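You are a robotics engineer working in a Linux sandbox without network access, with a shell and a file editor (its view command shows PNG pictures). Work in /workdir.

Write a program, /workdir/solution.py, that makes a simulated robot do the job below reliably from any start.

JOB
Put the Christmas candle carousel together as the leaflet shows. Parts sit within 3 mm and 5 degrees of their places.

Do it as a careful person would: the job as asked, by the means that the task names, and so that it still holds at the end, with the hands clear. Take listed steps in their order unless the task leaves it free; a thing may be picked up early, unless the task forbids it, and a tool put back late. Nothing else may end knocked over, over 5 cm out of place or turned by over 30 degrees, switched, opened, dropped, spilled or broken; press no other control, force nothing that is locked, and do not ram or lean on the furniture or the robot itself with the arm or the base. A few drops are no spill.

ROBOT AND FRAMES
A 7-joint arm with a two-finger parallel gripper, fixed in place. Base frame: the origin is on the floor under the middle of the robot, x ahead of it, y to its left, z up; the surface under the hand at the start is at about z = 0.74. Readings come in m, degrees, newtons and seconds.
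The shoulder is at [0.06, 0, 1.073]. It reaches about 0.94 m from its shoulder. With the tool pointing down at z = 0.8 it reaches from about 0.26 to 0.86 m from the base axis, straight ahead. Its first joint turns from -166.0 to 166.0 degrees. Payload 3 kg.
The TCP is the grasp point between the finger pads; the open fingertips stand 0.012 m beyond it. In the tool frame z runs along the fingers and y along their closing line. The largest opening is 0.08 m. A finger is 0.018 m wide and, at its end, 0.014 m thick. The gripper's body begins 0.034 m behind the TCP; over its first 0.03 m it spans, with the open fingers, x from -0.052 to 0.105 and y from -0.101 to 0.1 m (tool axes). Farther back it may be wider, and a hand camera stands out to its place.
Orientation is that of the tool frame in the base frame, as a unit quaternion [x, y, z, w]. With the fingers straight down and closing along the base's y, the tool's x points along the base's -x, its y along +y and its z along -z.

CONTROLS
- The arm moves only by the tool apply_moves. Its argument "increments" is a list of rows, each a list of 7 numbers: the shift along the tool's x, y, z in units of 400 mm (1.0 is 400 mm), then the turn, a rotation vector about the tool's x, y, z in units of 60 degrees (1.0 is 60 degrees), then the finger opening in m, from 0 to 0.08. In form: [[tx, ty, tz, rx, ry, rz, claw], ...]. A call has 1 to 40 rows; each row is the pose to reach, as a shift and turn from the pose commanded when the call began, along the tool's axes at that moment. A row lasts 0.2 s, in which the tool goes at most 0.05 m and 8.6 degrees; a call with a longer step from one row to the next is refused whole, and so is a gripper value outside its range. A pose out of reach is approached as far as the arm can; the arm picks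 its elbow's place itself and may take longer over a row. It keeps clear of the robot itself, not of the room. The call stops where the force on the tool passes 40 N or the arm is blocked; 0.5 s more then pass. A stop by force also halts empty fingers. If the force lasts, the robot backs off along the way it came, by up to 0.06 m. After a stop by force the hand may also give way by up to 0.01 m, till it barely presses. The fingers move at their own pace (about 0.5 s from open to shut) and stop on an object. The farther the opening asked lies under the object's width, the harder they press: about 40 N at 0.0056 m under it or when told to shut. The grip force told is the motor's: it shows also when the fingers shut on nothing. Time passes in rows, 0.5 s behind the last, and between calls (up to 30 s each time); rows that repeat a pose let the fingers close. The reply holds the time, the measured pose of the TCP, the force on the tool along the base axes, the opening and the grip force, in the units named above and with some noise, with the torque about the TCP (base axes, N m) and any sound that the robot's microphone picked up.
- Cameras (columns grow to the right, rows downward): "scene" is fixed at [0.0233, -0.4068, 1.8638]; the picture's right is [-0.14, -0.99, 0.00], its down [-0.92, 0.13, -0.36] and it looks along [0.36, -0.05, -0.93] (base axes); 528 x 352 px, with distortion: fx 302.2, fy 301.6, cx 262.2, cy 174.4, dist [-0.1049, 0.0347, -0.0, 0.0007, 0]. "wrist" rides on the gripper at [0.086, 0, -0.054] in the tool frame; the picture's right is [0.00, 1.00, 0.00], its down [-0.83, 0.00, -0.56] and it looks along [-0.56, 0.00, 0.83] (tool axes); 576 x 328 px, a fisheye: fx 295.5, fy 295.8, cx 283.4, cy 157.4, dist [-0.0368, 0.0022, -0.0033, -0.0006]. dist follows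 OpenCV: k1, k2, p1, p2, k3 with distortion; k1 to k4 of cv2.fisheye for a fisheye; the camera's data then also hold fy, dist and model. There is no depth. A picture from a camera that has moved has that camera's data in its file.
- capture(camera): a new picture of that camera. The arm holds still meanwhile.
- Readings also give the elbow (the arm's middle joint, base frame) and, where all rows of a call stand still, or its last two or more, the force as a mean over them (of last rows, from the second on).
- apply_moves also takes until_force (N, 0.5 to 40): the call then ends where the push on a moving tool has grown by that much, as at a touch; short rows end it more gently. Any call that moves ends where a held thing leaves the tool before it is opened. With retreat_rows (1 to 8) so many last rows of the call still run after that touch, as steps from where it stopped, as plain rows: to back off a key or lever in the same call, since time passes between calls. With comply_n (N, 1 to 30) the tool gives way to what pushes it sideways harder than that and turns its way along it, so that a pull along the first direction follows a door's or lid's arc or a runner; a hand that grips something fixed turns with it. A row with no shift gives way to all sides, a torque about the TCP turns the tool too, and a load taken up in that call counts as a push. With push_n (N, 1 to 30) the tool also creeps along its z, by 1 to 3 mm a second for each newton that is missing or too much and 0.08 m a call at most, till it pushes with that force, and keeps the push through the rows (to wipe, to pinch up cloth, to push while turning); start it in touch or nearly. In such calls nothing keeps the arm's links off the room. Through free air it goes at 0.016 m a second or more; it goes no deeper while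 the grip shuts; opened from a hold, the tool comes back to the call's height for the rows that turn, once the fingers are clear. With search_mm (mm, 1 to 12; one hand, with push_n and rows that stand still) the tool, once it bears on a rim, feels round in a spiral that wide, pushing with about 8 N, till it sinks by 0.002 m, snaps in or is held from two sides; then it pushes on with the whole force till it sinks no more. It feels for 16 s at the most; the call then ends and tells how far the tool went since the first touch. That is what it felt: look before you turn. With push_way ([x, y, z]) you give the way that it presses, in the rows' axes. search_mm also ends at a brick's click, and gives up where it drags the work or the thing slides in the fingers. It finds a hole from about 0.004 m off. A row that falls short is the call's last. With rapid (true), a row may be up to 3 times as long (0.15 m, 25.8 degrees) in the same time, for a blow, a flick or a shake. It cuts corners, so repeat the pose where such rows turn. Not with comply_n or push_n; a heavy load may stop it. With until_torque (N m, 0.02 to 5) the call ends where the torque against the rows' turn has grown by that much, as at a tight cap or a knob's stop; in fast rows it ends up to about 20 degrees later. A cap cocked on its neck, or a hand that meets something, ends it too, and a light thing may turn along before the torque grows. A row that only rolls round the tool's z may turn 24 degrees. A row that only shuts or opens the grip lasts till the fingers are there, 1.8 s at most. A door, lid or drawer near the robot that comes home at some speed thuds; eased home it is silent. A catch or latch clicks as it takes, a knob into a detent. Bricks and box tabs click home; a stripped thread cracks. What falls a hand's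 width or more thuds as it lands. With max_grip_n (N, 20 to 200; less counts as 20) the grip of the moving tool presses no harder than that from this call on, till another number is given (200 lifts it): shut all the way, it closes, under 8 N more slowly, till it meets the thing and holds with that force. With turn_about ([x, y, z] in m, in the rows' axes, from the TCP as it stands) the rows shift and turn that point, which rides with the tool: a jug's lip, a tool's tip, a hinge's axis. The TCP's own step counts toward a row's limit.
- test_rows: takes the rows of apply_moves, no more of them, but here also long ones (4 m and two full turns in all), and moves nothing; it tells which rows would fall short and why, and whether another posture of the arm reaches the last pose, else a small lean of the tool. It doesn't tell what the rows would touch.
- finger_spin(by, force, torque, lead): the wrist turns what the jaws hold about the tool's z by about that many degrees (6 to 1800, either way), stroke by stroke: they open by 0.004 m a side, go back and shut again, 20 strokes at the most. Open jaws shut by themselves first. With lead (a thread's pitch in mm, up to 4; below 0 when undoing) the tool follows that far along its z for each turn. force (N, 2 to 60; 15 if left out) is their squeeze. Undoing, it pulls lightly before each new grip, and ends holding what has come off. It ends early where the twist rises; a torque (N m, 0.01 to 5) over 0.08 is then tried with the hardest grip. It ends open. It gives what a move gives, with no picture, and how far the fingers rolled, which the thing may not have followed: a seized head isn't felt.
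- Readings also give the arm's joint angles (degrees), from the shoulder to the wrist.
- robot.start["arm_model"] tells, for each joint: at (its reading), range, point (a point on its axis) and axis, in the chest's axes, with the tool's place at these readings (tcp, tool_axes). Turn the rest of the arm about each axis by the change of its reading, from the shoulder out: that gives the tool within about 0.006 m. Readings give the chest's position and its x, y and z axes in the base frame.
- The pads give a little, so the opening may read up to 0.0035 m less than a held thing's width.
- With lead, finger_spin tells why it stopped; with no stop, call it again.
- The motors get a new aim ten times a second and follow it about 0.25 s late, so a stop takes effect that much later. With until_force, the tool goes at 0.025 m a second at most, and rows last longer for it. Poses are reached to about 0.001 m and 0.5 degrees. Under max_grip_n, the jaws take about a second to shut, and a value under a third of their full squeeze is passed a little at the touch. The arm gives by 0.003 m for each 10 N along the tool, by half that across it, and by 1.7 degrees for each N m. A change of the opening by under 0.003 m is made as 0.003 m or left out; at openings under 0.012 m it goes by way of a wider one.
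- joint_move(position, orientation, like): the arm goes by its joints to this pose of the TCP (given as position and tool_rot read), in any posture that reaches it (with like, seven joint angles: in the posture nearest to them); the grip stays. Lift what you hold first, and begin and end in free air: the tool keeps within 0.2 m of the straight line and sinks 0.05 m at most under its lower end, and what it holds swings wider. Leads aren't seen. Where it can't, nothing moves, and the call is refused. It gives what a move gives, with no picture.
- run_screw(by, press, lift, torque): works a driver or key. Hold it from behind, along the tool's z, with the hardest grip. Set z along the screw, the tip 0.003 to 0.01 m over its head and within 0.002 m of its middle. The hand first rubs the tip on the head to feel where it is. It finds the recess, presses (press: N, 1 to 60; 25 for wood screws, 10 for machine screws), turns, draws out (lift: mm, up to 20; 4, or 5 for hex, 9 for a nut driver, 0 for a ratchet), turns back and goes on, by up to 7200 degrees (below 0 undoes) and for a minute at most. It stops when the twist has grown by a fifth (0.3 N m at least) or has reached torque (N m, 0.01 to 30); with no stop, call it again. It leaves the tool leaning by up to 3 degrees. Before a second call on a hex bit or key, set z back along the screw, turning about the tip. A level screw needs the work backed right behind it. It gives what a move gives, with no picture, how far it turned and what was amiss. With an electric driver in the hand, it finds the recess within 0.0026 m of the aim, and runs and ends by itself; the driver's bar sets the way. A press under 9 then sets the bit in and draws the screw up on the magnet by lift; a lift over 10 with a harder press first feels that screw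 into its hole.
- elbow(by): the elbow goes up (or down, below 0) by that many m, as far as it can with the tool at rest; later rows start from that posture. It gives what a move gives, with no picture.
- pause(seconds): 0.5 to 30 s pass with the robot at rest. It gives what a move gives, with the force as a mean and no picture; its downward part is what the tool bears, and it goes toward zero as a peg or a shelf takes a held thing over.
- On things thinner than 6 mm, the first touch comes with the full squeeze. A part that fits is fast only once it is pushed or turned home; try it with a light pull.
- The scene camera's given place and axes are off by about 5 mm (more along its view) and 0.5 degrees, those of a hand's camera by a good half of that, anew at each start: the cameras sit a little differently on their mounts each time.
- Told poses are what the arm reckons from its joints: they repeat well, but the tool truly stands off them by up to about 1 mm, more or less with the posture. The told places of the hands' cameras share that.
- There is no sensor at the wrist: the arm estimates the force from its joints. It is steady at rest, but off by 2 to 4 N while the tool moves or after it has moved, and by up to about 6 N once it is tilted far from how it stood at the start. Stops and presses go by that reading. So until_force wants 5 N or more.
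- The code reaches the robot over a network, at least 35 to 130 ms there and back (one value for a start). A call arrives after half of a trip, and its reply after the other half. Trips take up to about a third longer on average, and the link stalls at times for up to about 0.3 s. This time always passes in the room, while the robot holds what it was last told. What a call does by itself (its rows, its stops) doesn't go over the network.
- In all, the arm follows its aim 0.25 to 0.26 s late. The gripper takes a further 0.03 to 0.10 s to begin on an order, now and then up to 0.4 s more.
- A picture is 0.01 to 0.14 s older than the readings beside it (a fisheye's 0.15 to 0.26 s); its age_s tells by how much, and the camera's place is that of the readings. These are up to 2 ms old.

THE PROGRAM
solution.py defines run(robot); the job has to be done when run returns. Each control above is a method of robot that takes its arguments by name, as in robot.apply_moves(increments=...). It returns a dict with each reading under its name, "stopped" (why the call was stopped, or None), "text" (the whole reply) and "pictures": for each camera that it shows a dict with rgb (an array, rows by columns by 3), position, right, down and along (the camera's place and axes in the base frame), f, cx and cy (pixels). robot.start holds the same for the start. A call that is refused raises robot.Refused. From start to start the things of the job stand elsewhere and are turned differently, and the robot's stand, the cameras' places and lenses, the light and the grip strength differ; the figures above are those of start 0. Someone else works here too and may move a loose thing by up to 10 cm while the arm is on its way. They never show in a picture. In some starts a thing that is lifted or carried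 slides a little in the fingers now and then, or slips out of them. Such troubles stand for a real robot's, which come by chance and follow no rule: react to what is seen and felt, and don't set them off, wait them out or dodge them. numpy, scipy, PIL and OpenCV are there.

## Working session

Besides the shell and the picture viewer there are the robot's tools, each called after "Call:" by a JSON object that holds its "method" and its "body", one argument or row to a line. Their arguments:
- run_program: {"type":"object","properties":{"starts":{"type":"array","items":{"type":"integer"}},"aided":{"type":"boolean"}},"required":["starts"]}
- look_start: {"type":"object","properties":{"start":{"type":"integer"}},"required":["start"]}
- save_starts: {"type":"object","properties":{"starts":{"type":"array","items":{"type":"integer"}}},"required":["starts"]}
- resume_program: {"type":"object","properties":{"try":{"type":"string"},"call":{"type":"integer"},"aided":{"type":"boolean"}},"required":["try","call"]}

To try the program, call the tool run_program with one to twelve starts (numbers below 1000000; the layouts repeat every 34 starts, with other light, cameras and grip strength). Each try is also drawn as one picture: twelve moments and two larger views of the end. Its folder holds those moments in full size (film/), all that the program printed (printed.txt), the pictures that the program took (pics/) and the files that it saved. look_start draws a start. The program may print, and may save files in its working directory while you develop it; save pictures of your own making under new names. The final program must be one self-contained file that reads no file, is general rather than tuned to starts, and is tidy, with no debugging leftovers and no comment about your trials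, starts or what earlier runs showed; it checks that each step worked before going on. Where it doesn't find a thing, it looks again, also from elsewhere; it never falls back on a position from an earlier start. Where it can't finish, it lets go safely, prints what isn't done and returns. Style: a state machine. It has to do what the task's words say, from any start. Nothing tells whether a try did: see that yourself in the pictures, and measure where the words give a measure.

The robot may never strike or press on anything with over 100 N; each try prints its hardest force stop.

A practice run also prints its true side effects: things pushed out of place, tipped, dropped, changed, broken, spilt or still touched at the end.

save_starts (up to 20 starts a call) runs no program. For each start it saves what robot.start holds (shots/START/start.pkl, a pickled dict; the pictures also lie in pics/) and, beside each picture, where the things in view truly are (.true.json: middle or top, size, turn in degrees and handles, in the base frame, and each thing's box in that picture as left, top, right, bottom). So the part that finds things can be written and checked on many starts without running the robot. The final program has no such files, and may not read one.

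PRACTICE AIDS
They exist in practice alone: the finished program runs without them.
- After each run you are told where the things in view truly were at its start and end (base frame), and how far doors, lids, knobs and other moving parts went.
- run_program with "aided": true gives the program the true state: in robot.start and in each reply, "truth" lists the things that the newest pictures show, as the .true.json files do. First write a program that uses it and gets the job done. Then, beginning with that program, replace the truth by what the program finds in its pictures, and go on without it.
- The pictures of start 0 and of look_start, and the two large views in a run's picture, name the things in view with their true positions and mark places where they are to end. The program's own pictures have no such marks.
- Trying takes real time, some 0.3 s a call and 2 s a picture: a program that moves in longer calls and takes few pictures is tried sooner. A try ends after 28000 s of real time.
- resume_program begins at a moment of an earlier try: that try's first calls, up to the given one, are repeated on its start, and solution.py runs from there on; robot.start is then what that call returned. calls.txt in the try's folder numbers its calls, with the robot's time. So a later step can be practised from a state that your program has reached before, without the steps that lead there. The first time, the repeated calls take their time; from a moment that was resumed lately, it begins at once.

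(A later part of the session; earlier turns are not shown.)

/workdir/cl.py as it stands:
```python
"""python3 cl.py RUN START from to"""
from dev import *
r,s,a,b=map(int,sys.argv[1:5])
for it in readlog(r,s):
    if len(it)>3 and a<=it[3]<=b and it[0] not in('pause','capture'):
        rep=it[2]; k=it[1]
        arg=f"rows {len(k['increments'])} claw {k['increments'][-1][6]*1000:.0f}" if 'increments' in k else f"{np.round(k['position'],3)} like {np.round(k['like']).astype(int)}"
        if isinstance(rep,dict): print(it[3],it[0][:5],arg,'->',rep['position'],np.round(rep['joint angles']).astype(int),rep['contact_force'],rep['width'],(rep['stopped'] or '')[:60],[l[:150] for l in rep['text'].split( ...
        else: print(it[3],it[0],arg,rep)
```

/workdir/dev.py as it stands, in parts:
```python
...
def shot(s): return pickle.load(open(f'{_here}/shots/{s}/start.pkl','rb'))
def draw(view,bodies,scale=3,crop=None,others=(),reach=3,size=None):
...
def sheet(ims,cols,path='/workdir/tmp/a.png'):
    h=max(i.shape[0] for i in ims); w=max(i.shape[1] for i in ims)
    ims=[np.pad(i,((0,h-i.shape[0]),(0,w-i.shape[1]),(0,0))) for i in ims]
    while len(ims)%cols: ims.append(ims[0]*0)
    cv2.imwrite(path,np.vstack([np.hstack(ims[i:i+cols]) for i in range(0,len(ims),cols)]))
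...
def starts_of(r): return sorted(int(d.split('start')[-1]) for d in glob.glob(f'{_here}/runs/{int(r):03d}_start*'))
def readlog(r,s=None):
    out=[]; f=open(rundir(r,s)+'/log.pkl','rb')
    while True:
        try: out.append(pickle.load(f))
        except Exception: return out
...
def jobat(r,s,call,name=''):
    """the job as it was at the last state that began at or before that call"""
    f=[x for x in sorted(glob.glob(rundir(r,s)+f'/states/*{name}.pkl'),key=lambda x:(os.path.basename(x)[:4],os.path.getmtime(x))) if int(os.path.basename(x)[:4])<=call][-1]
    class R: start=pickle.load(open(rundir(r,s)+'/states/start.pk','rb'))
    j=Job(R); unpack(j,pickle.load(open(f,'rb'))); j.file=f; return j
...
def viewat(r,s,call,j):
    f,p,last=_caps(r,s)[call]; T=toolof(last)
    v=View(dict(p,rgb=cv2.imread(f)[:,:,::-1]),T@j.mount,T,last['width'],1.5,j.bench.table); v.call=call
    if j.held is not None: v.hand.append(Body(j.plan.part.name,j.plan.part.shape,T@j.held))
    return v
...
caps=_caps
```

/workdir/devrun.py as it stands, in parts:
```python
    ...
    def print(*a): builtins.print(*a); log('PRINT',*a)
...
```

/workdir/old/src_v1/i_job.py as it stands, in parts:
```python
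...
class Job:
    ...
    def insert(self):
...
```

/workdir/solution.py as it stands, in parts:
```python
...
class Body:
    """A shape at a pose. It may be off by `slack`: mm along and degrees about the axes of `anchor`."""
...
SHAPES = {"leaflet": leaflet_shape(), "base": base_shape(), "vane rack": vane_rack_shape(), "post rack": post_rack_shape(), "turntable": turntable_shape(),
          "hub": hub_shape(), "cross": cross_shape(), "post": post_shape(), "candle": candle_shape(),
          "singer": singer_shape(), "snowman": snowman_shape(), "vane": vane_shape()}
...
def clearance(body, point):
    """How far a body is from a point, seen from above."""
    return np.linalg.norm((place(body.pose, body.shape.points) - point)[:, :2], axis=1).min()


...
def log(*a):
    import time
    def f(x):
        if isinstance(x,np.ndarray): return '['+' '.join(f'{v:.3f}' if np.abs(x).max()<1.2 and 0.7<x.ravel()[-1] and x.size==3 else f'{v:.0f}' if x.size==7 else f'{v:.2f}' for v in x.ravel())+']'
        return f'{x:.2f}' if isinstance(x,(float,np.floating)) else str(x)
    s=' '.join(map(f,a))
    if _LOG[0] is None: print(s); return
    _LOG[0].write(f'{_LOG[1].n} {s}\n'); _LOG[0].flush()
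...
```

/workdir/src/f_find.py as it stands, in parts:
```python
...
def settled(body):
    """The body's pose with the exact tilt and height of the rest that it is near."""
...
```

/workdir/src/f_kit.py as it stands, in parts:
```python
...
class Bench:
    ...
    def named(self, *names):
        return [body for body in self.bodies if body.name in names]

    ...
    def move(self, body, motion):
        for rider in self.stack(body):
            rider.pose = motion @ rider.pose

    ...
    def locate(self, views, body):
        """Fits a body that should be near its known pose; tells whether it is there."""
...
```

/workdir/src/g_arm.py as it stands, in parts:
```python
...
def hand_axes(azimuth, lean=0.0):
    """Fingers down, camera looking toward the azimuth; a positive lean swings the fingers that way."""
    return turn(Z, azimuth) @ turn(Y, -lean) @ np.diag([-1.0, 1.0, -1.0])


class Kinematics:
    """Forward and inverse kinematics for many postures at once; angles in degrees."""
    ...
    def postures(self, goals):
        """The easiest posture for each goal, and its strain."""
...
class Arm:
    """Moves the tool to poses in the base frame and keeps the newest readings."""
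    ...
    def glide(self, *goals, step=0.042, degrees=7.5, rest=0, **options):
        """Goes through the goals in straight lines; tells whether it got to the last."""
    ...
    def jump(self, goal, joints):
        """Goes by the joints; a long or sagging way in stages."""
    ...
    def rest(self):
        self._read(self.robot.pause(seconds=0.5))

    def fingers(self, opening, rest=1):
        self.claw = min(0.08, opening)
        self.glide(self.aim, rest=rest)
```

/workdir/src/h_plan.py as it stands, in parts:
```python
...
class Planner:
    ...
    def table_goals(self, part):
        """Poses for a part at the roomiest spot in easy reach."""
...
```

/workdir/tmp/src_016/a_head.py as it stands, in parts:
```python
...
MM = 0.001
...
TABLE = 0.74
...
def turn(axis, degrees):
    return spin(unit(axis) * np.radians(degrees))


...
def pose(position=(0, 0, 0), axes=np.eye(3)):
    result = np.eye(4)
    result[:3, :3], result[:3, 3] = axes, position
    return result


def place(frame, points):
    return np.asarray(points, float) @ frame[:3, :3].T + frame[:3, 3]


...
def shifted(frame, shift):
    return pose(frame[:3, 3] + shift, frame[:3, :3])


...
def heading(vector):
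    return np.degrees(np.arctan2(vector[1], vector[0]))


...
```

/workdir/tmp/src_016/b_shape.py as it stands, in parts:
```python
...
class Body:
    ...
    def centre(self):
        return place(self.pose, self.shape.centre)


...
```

```bash
cd /workdir && cat > tmp/hp.py <<'E'
"""hp.py RUN start:call ... : overlay of the part after locating it in the pick's views (call = second look)"""
import sys; sys.path.insert(0,'/workdir')
from dev import *
r=int(sys.argv[1]); ims=[]
for a in sys.argv[2:]:
    s,c=map(int,a.split(':')); ks=sorted(k for k in caps(r,s) if k<=c)[-2:]; j=jobat(r,s,c-1); vs=[viewat(r,s,k,j) for k in ks]; b=j.plan.part
    j.bench.locate(vs[:1],b); j.bench.locate(vs,b)
    print(Rotation.from_matrix(b.pose[:3,:3]).as_euler('xyz',True), 'low', (place(b.pose,b.shape.points)[:,2].min()-TABLE)/MM,(place(settled(b),b.shape.points)[:,2].min()-TABLE)/MM,'tcp',(vs[1].tool[2,3]-TABLE)/MM)
    ims+=[draw(v,[b],crop='auto',size=330,others=j.bench.bodies) for v in vs]
sheet(ims,4)
E
python3 tmp/hp.py 17 16:936 16:727 28:753 12:37; python3 cl.py 17 16 650 653
```

```text
locate vane [-1.52 -0.13 -0.38] [1.25 0.27 -0.07] 0.64
locate vane [-0.07 -0.01 -0.14] [-0.09 -0.09 0.02] 0.56
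[ 92.188  -10.6165 110.1046] low -0.44431295933189396 1.1535217225855376e-10 tcp 14.100000000000001
locate vane [-0.64 0.21 -0.84] [2.25 -1.34 0.21] 0.90
locate vane [-0.11 0.05 0.29] [-0.41 0.05 -0.23] 0.86
[-88.1002 -10.7063 100.0513] low -0.3185422830336293 -1.31117339208231e-10 tcp 13.900000000000023
locate vane [0.53 1.83 -0.18] [-3.20 -0.39 0.19] 0.73
locate vane [0.13 0.42 0.04] [2.71 0.36 -1.39] 0.59
[-39.3651   9.2475 -37.0705] low -0.1993490019881472 -1.3435919044013644e-09 tcp 34.00000000000003
locate vane [-1.041 0.003 0.998] [0.37 -3.26 -0.23] 0.65
locate vane [0.27 0.12 -0.32] [0.00 0.58 0.09] 0.60
[-38.5724   8.9461 127.3704] low 0.5031938372818123 -7.862599460395359e-10 tcp 34.70000000000007
650 apply rows 2 claw 20 -> [-0.0975, 0.55, 1.0564] [102  12   4 103  -1  77   1] [-1.0, 1.0, -0.2] 0.0193  []
651 joint [0.051 0.539 0.899] like [144  20 -49 131  -7  34 100] -> [0.0509, 0.5387, 0.899] [145  20 -50 131  -6  34  99] [-1.6, 1.1, 2.2] 0.0193  []
652 apply rows 2 claw 20 -> [0.0511, 0.5386, 0.8263] [127  27 -32 130 -24  28 117] [-0.9, 0.5, 1.9] 0.0193  ["out of reach, approached as far as the arm can: row 2 (row 2: the arm would meet the robot's body; short by 0.008 m and 1.0 degrees)"]
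```

View /workdir/tmp/a.png

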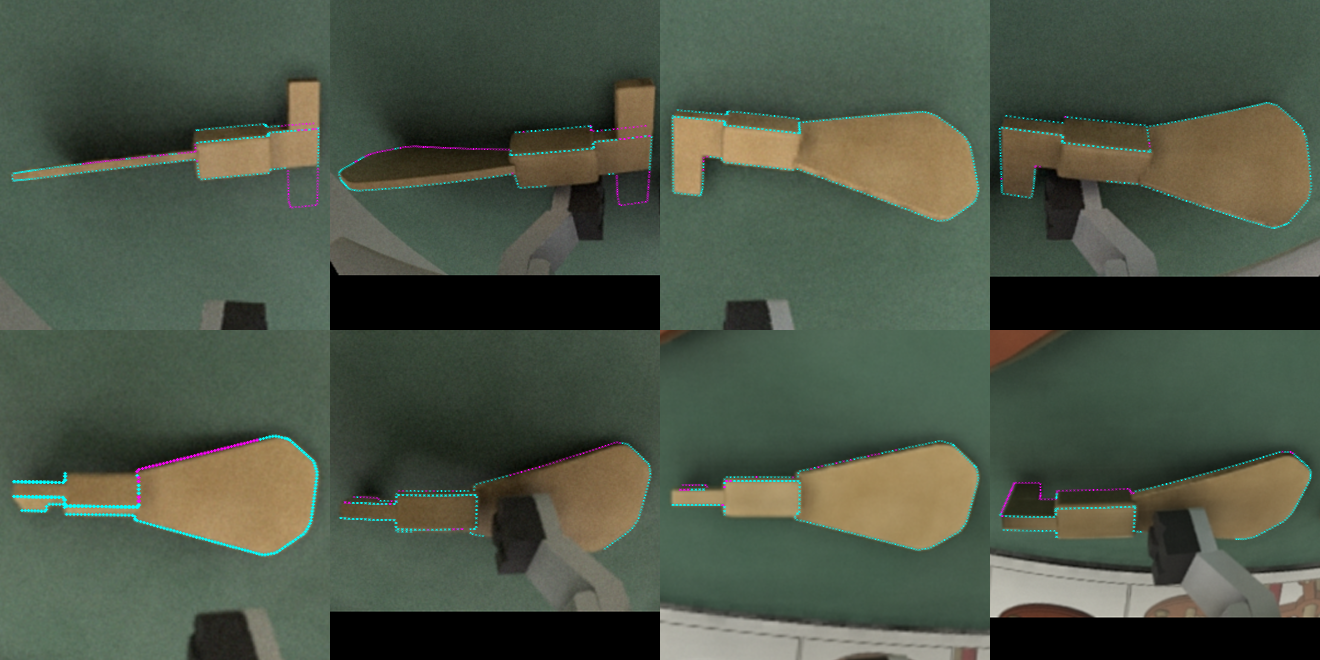

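```bash
cd /workdir && python3 - <<'E'
from dev import *
j=jobat(17,0,40)
for b in j.bench.bodies: print(b.name,b.centre.round(3),end='; ')
g=j.planner.table_goals(j.bench.named('hub')[0]); print(g[0].pose[:3,3])
E
cat > tmp/exp_tip.py <<'E'

def run(robot):
    arm=Arm(robot); spot=np.array(SPOT); az=heading(spot-arm.kinematics.shoulder)
    arm.fingers(0.03)
    t=pose(spot+0.3*Z,hand_axes(az,0)); arm.move(shifted(arm.aim,0.12*Z)); arm.jump(shifted(t,0.08*Z),arm.kinematics.postures([shifted(t,0.08*Z)])[0][0])
    for lean,roll in ((0,0),(15,0),(30,0),(45,0),(-25,0),(0,15),(0,0)):
        axes=hand_axes(az,lean)@turn(X,roll)
        arm.move(pose(spot+0.06*Z,axes),pose(spot+0.028*Z,axes)); arm.rest(); f0=arm.force[2]
        arm.glide(pose(spot+0.004*Z,axes),step=0.001,until_force=6); arm.rest(); out=[(round((arm.tool[2,3]-TABLE)/MM,1),round(arm.force[2]-f0,1))]
        for k in range(4):
            arm.glide(shifted(arm.aim,(0.001 if k>1 else -0.001)*Z)); arm.rest(); out.append((round((arm.tool[2,3]-TABLE)/MM,1),round(arm.force[2]-f0,1)))
        print(lean,roll,[tuple(map(float,o)) for o in out])
        arm.move(pose(spot+0.06*Z,axes))
E
```

```text
leaflet [ 0.542 -0.791  0.874]; base [ 0.402 -0.488  0.777]; vane rack [ 0.604 -0.258  0.752]; post rack [ 0.222 -0.664  0.748]; turntable [ 0.093 -0.784  0.815]; hub [ 0.438 -0.212  0.752]; cross [ 0.541 -0.11   0.745]; post [ 0.296 -0.634  0.805]; post [ 0.184 -0.735  0.805]; post [ 0.259 -0.668  0.805]; post [ 0.222 -0.701  0.805]; candle [ 0.221 -0.626  0.782]; candle [ 0.147 -0.694  0.782]; candle [ 0.258 -0.593  0.782]; candle [ 0.184 -0.66   0.782]; singer [ 0.202 -0.526  0.769]; singer [ 0.263 -0.792  0.769]; snowman [ 0.095 -0.615  0.766]; vane [ 0.742 -0.262  0.747]; vane [ 0.73  -0.04   0.747]; vane [ 0.704 -0.425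  0.746]; vane [ 0.854 -0.287  0.748]; vane [ 0.204 -0.363  0.747]; vane [ 0.298 -0.253  0.746]; [ 0.4197 -0.2056  0.74  ]
```

```bash
cd /workdir && python3 - <<'E'
from dev import *
j=jobat(17,0,40)
g=j.planner.table_goals(j.bench.named('snowman')[0]); p=g[0].pose[:3,3]; print(p, sorted((round(clearance(b,p),3),b.name) for b in j.bench.bodies)[:4])
open('solution.py','w').write(open('src/a_head.py').read()+open('src/g_arm.py').read()+'def log(*a): pass\n'+f'SPOT={p.tolist()}\n'+open('tmp/exp_tip.py').read())
for s in (2,7,11,15,16):
  j=jobat(17,s,40); g=j.planner.table_goals(Body('snowman',SHAPES['snowman'],pose((0.5,0,0.74)))); p=g[0].pose[:3,3]; print(s,p, sorted((float(round(clearance(b,p),3)),b.name) for b in j.bench.bodies)[:4])
E
```

```text
[ 0.0797 -0.5656  0.74  ] [(np.float64(0.039), 'snowman'), (np.float64(0.117), 'singer'), (np.float64(0.119), 'post rack'), (np.float64(0.134), 'candle')]
2 [ 0.63 -0.03  0.74] [(0.138, 'singer'), (0.148, 'singer'), (0.151, 'post rack'), (0.177, 'candle')]
7 [0.63  0.095 0.74 ] [(0.077, 'singer'), (0.088, 'turntable'), (0.115, 'post rack'), (0.131, 'candle')]
11 [ 0.6969 -0.0335  0.74  ] [(0.133, 'turntable'), (0.157, 'post rack'), (0.166, 'singer'), (0.18, 'candle')]
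15 [0.575 0.01  0.74 ] [(0.073, 'singer'), (0.091, 'turntable'), (0.125, 'snowman'), (0.183, 'singer')]
16 [ 0.66 -0.11  0.74] [(0.092, 'snowman'), (0.112, 'turntable'), (0.156, 'post rack'), (0.167, 'singer')]
```

```bash
cd /workdir && python3 - <<'E'
open('solution.py','w').write(open('src/a_head.py').read()+open('src/g_arm.py').read()+'def log(*a): pass\n'+f'SPOT=[0.63,-0.03,0.74]\n'+open('tmp/exp_tip.py').read())
E
```

```text
(no output)
```

Call:
{"method": "run_program", "body": {
  "starts": [2],
  "aided": true
}}

```text
start 2: the program crashed; ended at 60 s after 43 calls; force stops 0; side effects: none; picture: runs/018_start2/film.png
truly, at the start (base frame, m): carousel base middle [0.38, 0.381, 0.777], turned -47.0 degrees; carousel turntable middle [0.674, 0.265, 0.814], turned 132.0 degrees; snowman figure middle [0.314, 0.239, 0.766], turned -88.0 degrees; carol singer figure middle [0.489, 0.047, 0.769], turned -159.0 degrees; carol singer figure middle [0.645, 0.119, 0.769], turned 148.0 degrees; carousel post middle [0.496, 0.28, 0.805], turned -35.0 degrees; small candle middle [0.463, 0.235, 0.782], turned -35.0 degrees; carousel post middle [0.537, 0.252, 0.805], turned -35.0 degrees; small candle middle [0.504, 0.206, 0.782], turned -35.0 degrees; carousel post middle [0.577, 0.223, 0.805], turned -35.0 degrees; small candle middle [0.545, 0.177, 0.782], turned -35.0 degrees; carousel post middle [0.618, 0.194, 0.805], turned -35.0 degrees; small candle middle [0.586, 0.148, 0.782], turned -35.0 degrees; carousel cross middle [0.162, 0.452, 0.745], turned 148.0 degrees; fan hub middle [0.383, 0.621, 0.751], turned -97.0 degrees; fan vane middle [0.118, 0.713, 0.758], turned 156.0 degrees
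truly, at the end (base frame, m): carousel base middle [0.38, 0.381, 0.777], turned -47.0 degrees; carousel turntable middle [0.674, 0.265, 0.814], turned 132.0 degrees; snowman figure middle [0.314, 0.239, 0.766], turned -88.0 degrees; carol singer figure middle [0.645, 0.119, 0.769], turned 148.0 degrees; carousel post middle [0.496, 0.28, 0.805], turned -35.0 degrees; small candle middle [0.463, 0.235, 0.782], turned -35.0 degrees; carousel post middle [0.537, 0.252, 0.805], turned -35.0 degrees; small candle middle [0.504, 0.206, 0.782], turned -35.0 degrees; carousel post middle [0.577, 0.223, 0.805], turned -35.0 degrees; small candle middle [0.545, 0.177, 0.782], turned -35.0 degrees; carousel post middle [0.618, 0.194, 0.805], turned -35.0 degrees; small candle middle [0.586, 0.148, 0.782], turned -35.0 degrees; carousel cross middle [0.162, 0.452, 0.745], turned 148.0 degrees; fan hub middle [0.383, 0.621, 0.751], turned -97.0 degrees; fan vane middle [0.118, 0.713, 0.758], turned 156.0 degrees; fan vane middle [0.263, 0.747, 0.747], turned -66.0 degrees
0 0 [(12.2, 2.5), (12.2, 5.0), (12.2, 7.3), (12.2, 5.2), (12.2, 2.5)]
15 0 [(14.2, 0.2), (14.2, 2.9), (14.2, 5.3), (14.2, 3.0), (14.1, -0.3)]
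30 0 [(15.0, -1.0), (15.0, 1.4), (15.0, 3.6), (15.0, 1.8), (15.0, -0.9)]
Traceback (most recent call last):
  File "solution.py", line 263, in run
    arm.move(pose(spot+0.06*Z,axes),pose(spot+0.028*Z,axes)); arm.rest(); f0=arm.force[2]
    ~~~~~~~~^^^^^^^^^^^^^^^^^^^^^^^^^^^^^^^^^^^^^^^^^^^^^^^^
  File "solution.py", line 231, in move
    raise Trouble(self.stopped or "the pose is out of reach")
<run_path>.Trouble: the pose is out of reach
```

```bash
cd /workdir && tail -3 runs/018_start2/calls.txt | cut -c1-600; ls runs/018_start2; python3 - <<'E'
from dev import *
import collections
for r in range(10,18):
  for s in starts_of(r):
    try: L=readlog(r,s)
    except Exception: continue
    for it in L:
        rep=it[2]
        if isinstance(rep,dict) and 'out of reach' in rep.get('text',''):
            l=[l for l in rep['text'].split('\n') if 'reach' in l][0]
            print(r,s,it[3] if len(it)>3 else '',rep['position'],np.round(rep['joint angles']).astype(int),l[48:170])
print(shot(0)['arm_model']['range'])
E
```

```text
41 57.9 s pause
42 58.9 s apply_moves
43 60.0 s apply_moves
calls.txt
film
film.png
pics
printed.txt
solution.py
16 6 164 [0.898, 0.0586, 0.8062] [ -8  85  17  27  30  62 -92] row 5 (row 5: the arm is stretched; short by 0.01 m and 0.0 degrees)
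17 16 652 [0.0511, 0.5386, 0.8263] [127  27 -32 130 -24  28 117] row 2 (row 2: the arm would meet the robot's body; short by 0.008 m and 1.0 degrees)
17 16 667 [0.0511, 0.5392, 0.8267] [128  27 -32 130 -22  28 116] row 2 (row 2: the arm would meet the robot's body; short by 0.008 m and 1.0 degrees)
17 16 682 [0.051, 0.5384, 0.8269] [127  27 -32 130 -23  28 116] row 2 (row 2: the arm would meet the robot's body; short by 0.008 m and 1.0 degrees)
[[-164.0, 164.0], [-99.0, 99.0], [-164.0, 164.0], [6.0, 174.0], [-164.0, 164.0], [-33.0, 179.0], [-209.0, 119.0]]
```

```bash
cd /workdir && python3 - <<'E'
from dev import *
E=[]
for r in range(12,18):
  for s in starts_of(r):
    try: L=readlog(r,s)
    except Exception: continue
    for it in L:
        rep=it[2]
        if isinstance(rep,dict) and 'elbow' in rep: E.append((*rep['elbow'],*rep['joint angles'],r,s,it[3] if len(it)>3 else 0,it[0]=='apply_moves'))
E=np.array(E); E=E[np.argsort(E[:,0])]; _,i=np.unique(E[:,:3].round(2),axis=0,return_index=True)
np.set_printoptions(precision=3)
print(E[np.sort(i)][:25])
K=Kinematics(shot(0))
for z in (0.06,0.028):
  t=pose((0.63,-0.03,0.74+z),hand_axes(-3,45)); print(K.postures([t]))
E
cat > tmp/exp_tip.py <<'E'

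def run(robot):
    arm=Arm(robot); spot=np.array(SPOT); az=heading(spot-arm.kinematics.shoulder)
    arm.fingers(0.03)
    t=pose(spot+0.3*Z,hand_axes(az,0)); arm.move(shifted(arm.aim,0.12*Z)); arm.jump(shifted(t,0.08*Z),arm.kinematics.postures([shifted(t,0.08*Z)])[0][0])
    def go(p):
        ok=arm.glide(p); print(ok,arm.tool[:3,3].round(3),arm.joints.round(),[l[40:] for l in arm.text.split('\n') if 'reach' in l])
    for lean in (0,30,38,45,55):
        go(pose(spot+0.06*Z,hand_axes(az,lean))); go(pose(spot+0.028*Z,hand_axes(az,lean))); go(pose(spot+0.06*Z,hand_axes(az,lean)))
    go(pose(spot+0.15*Z,hand_axes(az,55)))
    go(pose(spot+0.25*Z,hand_axes(az,55)))
E
python3 - <<'E'
open('/workdir/solution.py','w').write(open('/workdir/src/a_head.py').read()+open('/workdir/src/g_arm.py').read()+'def log(*a): pass\n'+f'SPOT=[0.63,-0.03,0.74]\n'+open('/workdir/tmp/exp_tip.py').read())
E
```

```text
[[  -0.062   -0.022    1.375   -3.6    -35.4    -21.2    162.8     -7.      64.9     26.5     13.       8.      76.       1.   ]
 [  -0.059   -0.014    1.377   -6.1    -34.8    -18.8    162.8     -5.4     64.5     25.      13.       8.      67.       0.   ]
 [  -0.049    0.117    1.358  159.2     34.2   -120.3    146.5     27.9     34.5    -74.6     17.      25.     626.       1.   ]
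 [  -0.041   -0.053    1.379   25.3    -35.1     -3.3    151.7     -2.2     63.4     23.6     16.      12.       0.       0.   ]
 [  -0.04     0.012    1.384   13.2    -30.3     24.4    154.6     26.3     37.4   -118.5     16.      12.     663.       1.   ]
 [  -0.037    0.023    1.384  -22.9    -31.9    -11.8    154.8     -7.4     56.7    -28.9     16.       9.       0.       0.   ]
 [  -0.035    0.144    1.35   144.9     20.6    -50.1    130.9     -6.4     34.6     99.5     17.      16.     666.       0.   ]
 [  -0.031    0.19     1.322  127.6     27.1    -32.3    129.6    -22.4     27.9    115.8     17.      16.     668.       0.   ]
 [  -0.027   -0.219    1.299 -114.5     31.6      7.8    121.8     35.7     55.5   -150.2     16.       9.     300.       1.   ]
 [  -0.026    0.259    1.253  122.2     65.    -128.2    137.5     20.3     62.1     41.5     12.       8.     154.       0.   ]
 [  -0.025   -0.213    1.306 -114.6     30.       7.9    122.3     35.5     56.5   -149.5     16.       9.     298.       1.   ]
 [  -0.024    0.259    1.254  124.1     61.1   -113.     153.6     32.7     40.4     39.6     12.       8.     173.       1.   ]
 [  -0.022   -0.217    1.303 -112.9     30.7      5.8    123.6     41.      53.9   -149.6     16.       9.     268.       0.   ]
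 [  -0.022    0.301    1.168  105.3     58.4     -0.3     62.2     -3.8     82.9     72.8     17.       2.      82.       1.   ]
 [  -0.019   -0.199    1.32  -114.8     26.4      7.9    122.8     34.6     59.4   -147.5     16.       9.     295.       1.   ]
 [  -0.018    0.296    1.188  105.1     54.8     -0.8     71.2     -3.7     78.1     71.7     17.       2.      77.       0.   ]
 [  -0.018   -0.037    1.388   26.3    -29.9      1.1    152.1    -29.      64.7    -22.7     16.      10.     681.       1.   ]
 [  -0.018    0.047    1.387  -32.9    -30.9     -2.     151.1    -24.2     76.      -2.9     17.       0.     704.       1.   ]
 [  -0.016    0.28     1.224  105.5     47.8     -1.3     71.3     -3.3     84.9     71.1     17.       2.      75.       0.   ]
 [  -0.016    0.243    1.278  107.8     36.5     -0.9    103.5    -21.1     57.9     55.      13.       3.     145.       1.   ]
 [  -0.016   -0.233    1.289 -109.2     34.1      3.6    116.2     27.9     63.2   -156.1     16.       9.     251.       1.   ]
 [  -0.014    0.259    1.257  106.5     41.      -1.8    105.7    -22.7     51.      57.      13.       3.     149.       0.   ]
 [  -0.014    0.31     1.145  103.4     62.6     -0.1     54.5      2.6     88.5     73.6     17.       2.     574.       0.   ]
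 [  -0.014   -0.227    1.295 -109.3     32.5      3.6    116.6     27.7     64.2   -155.6     16.       9.     250.       1.   ]
 [  -0.014    0.153    1.352  133.      18.5    -37.5    131.1    -24.1     34.8    114.3     17.      16.     655.       1.   ]]
(array([[ -3.335,  34.304,   0.351, 136.649,   0.229, -29.   ,  -0.378]]), array([inf]))
(array([[ -7.883,  37.322,   6.637, 135.462,   7.985, -29.   ,  -9.201]]), array([inf]))
```

Call:
{"method": "run_program", "body": {
  "starts": [2],
  "aided": true
}}

```text
start 2: the program ran to its end; ended at 24 s after 20 calls; force stops 0; side effects: none; picture: runs/019_start2/film.png
truly, at the start (base frame, m): carousel base middle [0.38, 0.381, 0.777], turned -47.0 degrees; carousel turntable middle [0.674, 0.265, 0.814], turned 132.0 degrees; snowman figure middle [0.314, 0.239, 0.766], turned -88.0 degrees; carol singer figure middle [0.489, 0.047, 0.769], turned -159.0 degrees; carol singer figure middle [0.645, 0.119, 0.769], turned 148.0 degrees; carousel post middle [0.496, 0.28, 0.805], turned -35.0 degrees; small candle middle [0.463, 0.235, 0.782], turned -35.0 degrees; carousel post middle [0.537, 0.252, 0.805], turned -35.0 degrees; small candle middle [0.504, 0.206, 0.782], turned -35.0 degrees; carousel post middle [0.577, 0.223, 0.805], turned -35.0 degrees; small candle middle [0.545, 0.177, 0.782], turned -35.0 degrees; carousel post middle [0.618, 0.194, 0.805], turned -35.0 degrees; small candle middle [0.586, 0.148, 0.782], turned -35.0 degrees; carousel cross middle [0.162, 0.452, 0.745], turned 148.0 degrees; fan hub middle [0.383, 0.621, 0.751], turned -97.0 degrees; fan vane middle [0.118, 0.713, 0.758], turned 156.0 degrees
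truly, at the end (base frame, m): carousel base middle [0.38, 0.381, 0.777], turned -47.0 degrees; carousel turntable middle [0.674, 0.265, 0.814], turned 132.0 degrees; snowman figure middle [0.314, 0.239, 0.766], turned -88.0 degrees; carol singer figure middle [0.645, 0.119, 0.769], turned 148.0 degrees; carousel post middle [0.496, 0.28, 0.805], turned -35.0 degrees; small candle middle [0.463, 0.235, 0.782], turned -35.0 degrees; carousel post middle [0.537, 0.252, 0.805], turned -35.0 degrees; small candle middle [0.504, 0.206, 0.782], turned -35.0 degrees; carousel post middle [0.577, 0.223, 0.805], turned -35.0 degrees; small candle middle [0.545, 0.177, 0.782], turned -35.0 degrees; carousel post middle [0.618, 0.194, 0.805], turned -35.0 degrees; small candle middle [0.586, 0.148, 0.782], turned -35.0 degrees; carousel cross middle [0.162, 0.452, 0.745], turned 148.0 degrees; fan hub middle [0.383, 0.621, 0.751], turned -97.0 degrees; fan vane middle [0.118, 0.713, 0.758], turned 156.0 degrees; fan vane middle [0.263, 0.747, 0.747], turned -66.0 degrees
True [ 0.63  -0.029  0.8  ] [  4.  30.  -7. 122.   7.  28.  -5.] []
True [ 0.63  -0.03   0.768] [  4.  34.  -6. 121.   8.  25.  -6.] []
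True [ 0.63  -0.031  0.8  ] [  4.  30.  -7. 122.   7.  28.  -5.] []
True [ 0.63  -0.031  0.8  ] [ -6.  32.   6. 137.  10. -19. -10.] []
True [ 0.63  -0.031  0.768] [ -7.  38.   6. 135.   9. -22. -10.] []
True [ 0.63 -0.03  0.8 ] [ -7.  32.   6. 137.  10. -19. -10.] []
True [ 0.63 -0.03  0.8 ] [ -9.  36.   8. 138.   7. -32.  -9.] []
False [ 0.63  -0.03   0.787] [ -4.  38.   1. 137.   1. -33.  -2.] ['rm can: row 1 (row 1: joint 6 at its end (1 is at the shoulder); short by 0.019 m and 0.0 degrees)']
True [ 0.63 -0.03  0.8 ] [ -5.  36.   2. 138.   1. -31.  -2.] []
False [ 0.63  -0.03   0.801] [ -5.  36.   2. 138.   1. -32.  -2.] ['rm can: row 1 (row 1: joint 6 at its end (1 is at the shoulder); short by 0.0 m and 6.0 degrees)']
False [ 0.63  -0.03   0.801] [ -5.  36.   2. 138.   1. -32.  -2.] ['rm can: row 1 (row 1: joint 6 at its end (1 is at the shoulder); short by 0.033 m and 7.0 degrees)']
False [ 0.63  -0.03   0.801] [ -5.  36.   2. 138.   1. -32.  -2.] ['rm can: row 1 (row 1: joint 6 at its end (1 is at the shoulder); short by 0.001 m and 7.0 degrees)']
False [ 0.631 -0.031  0.802] [ -5.  36.   2. 138.   1. -32.  -2.] ['rm can: row 1 (row 1: joint 6 at its end (1 is at the shoulder); short by 0.001 m and 5.0 degrees)']
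False [ 0.631 -0.031  0.802] [ -5.  36.   2. 138.   1. -32.  -2.] ['rm can: row 1 (row 1: joint 6 at its end (1 is at the shoulder); short by 0.011 m and 6.0 degrees)']
False [ 0.632 -0.03   0.803] [ -5.  35.   2. 138.   1. -32.  -2.] ['rm can: row 1 (row 1: joint 6 at its end (1 is at the shoulder); short by 0.002 m and 5.0 degrees)']
False [ 0.632 -0.03   0.806] [ -4.  35.   2. 138.   1. -33.  -2.] ['rm can: row 1 (row 1: joint 6 at its end (1 is at the shoulder); short by 0.026 m and 5.0 degrees)']
False [ 0.632 -0.03   0.828] [ -5.  32.   2. 140.   1. -33.  -2.] ['rm can: row 1 (row 1: joint 6 at its end (1 is at the shoulder); short by 0.014 m and 2.0 degrees)']
```

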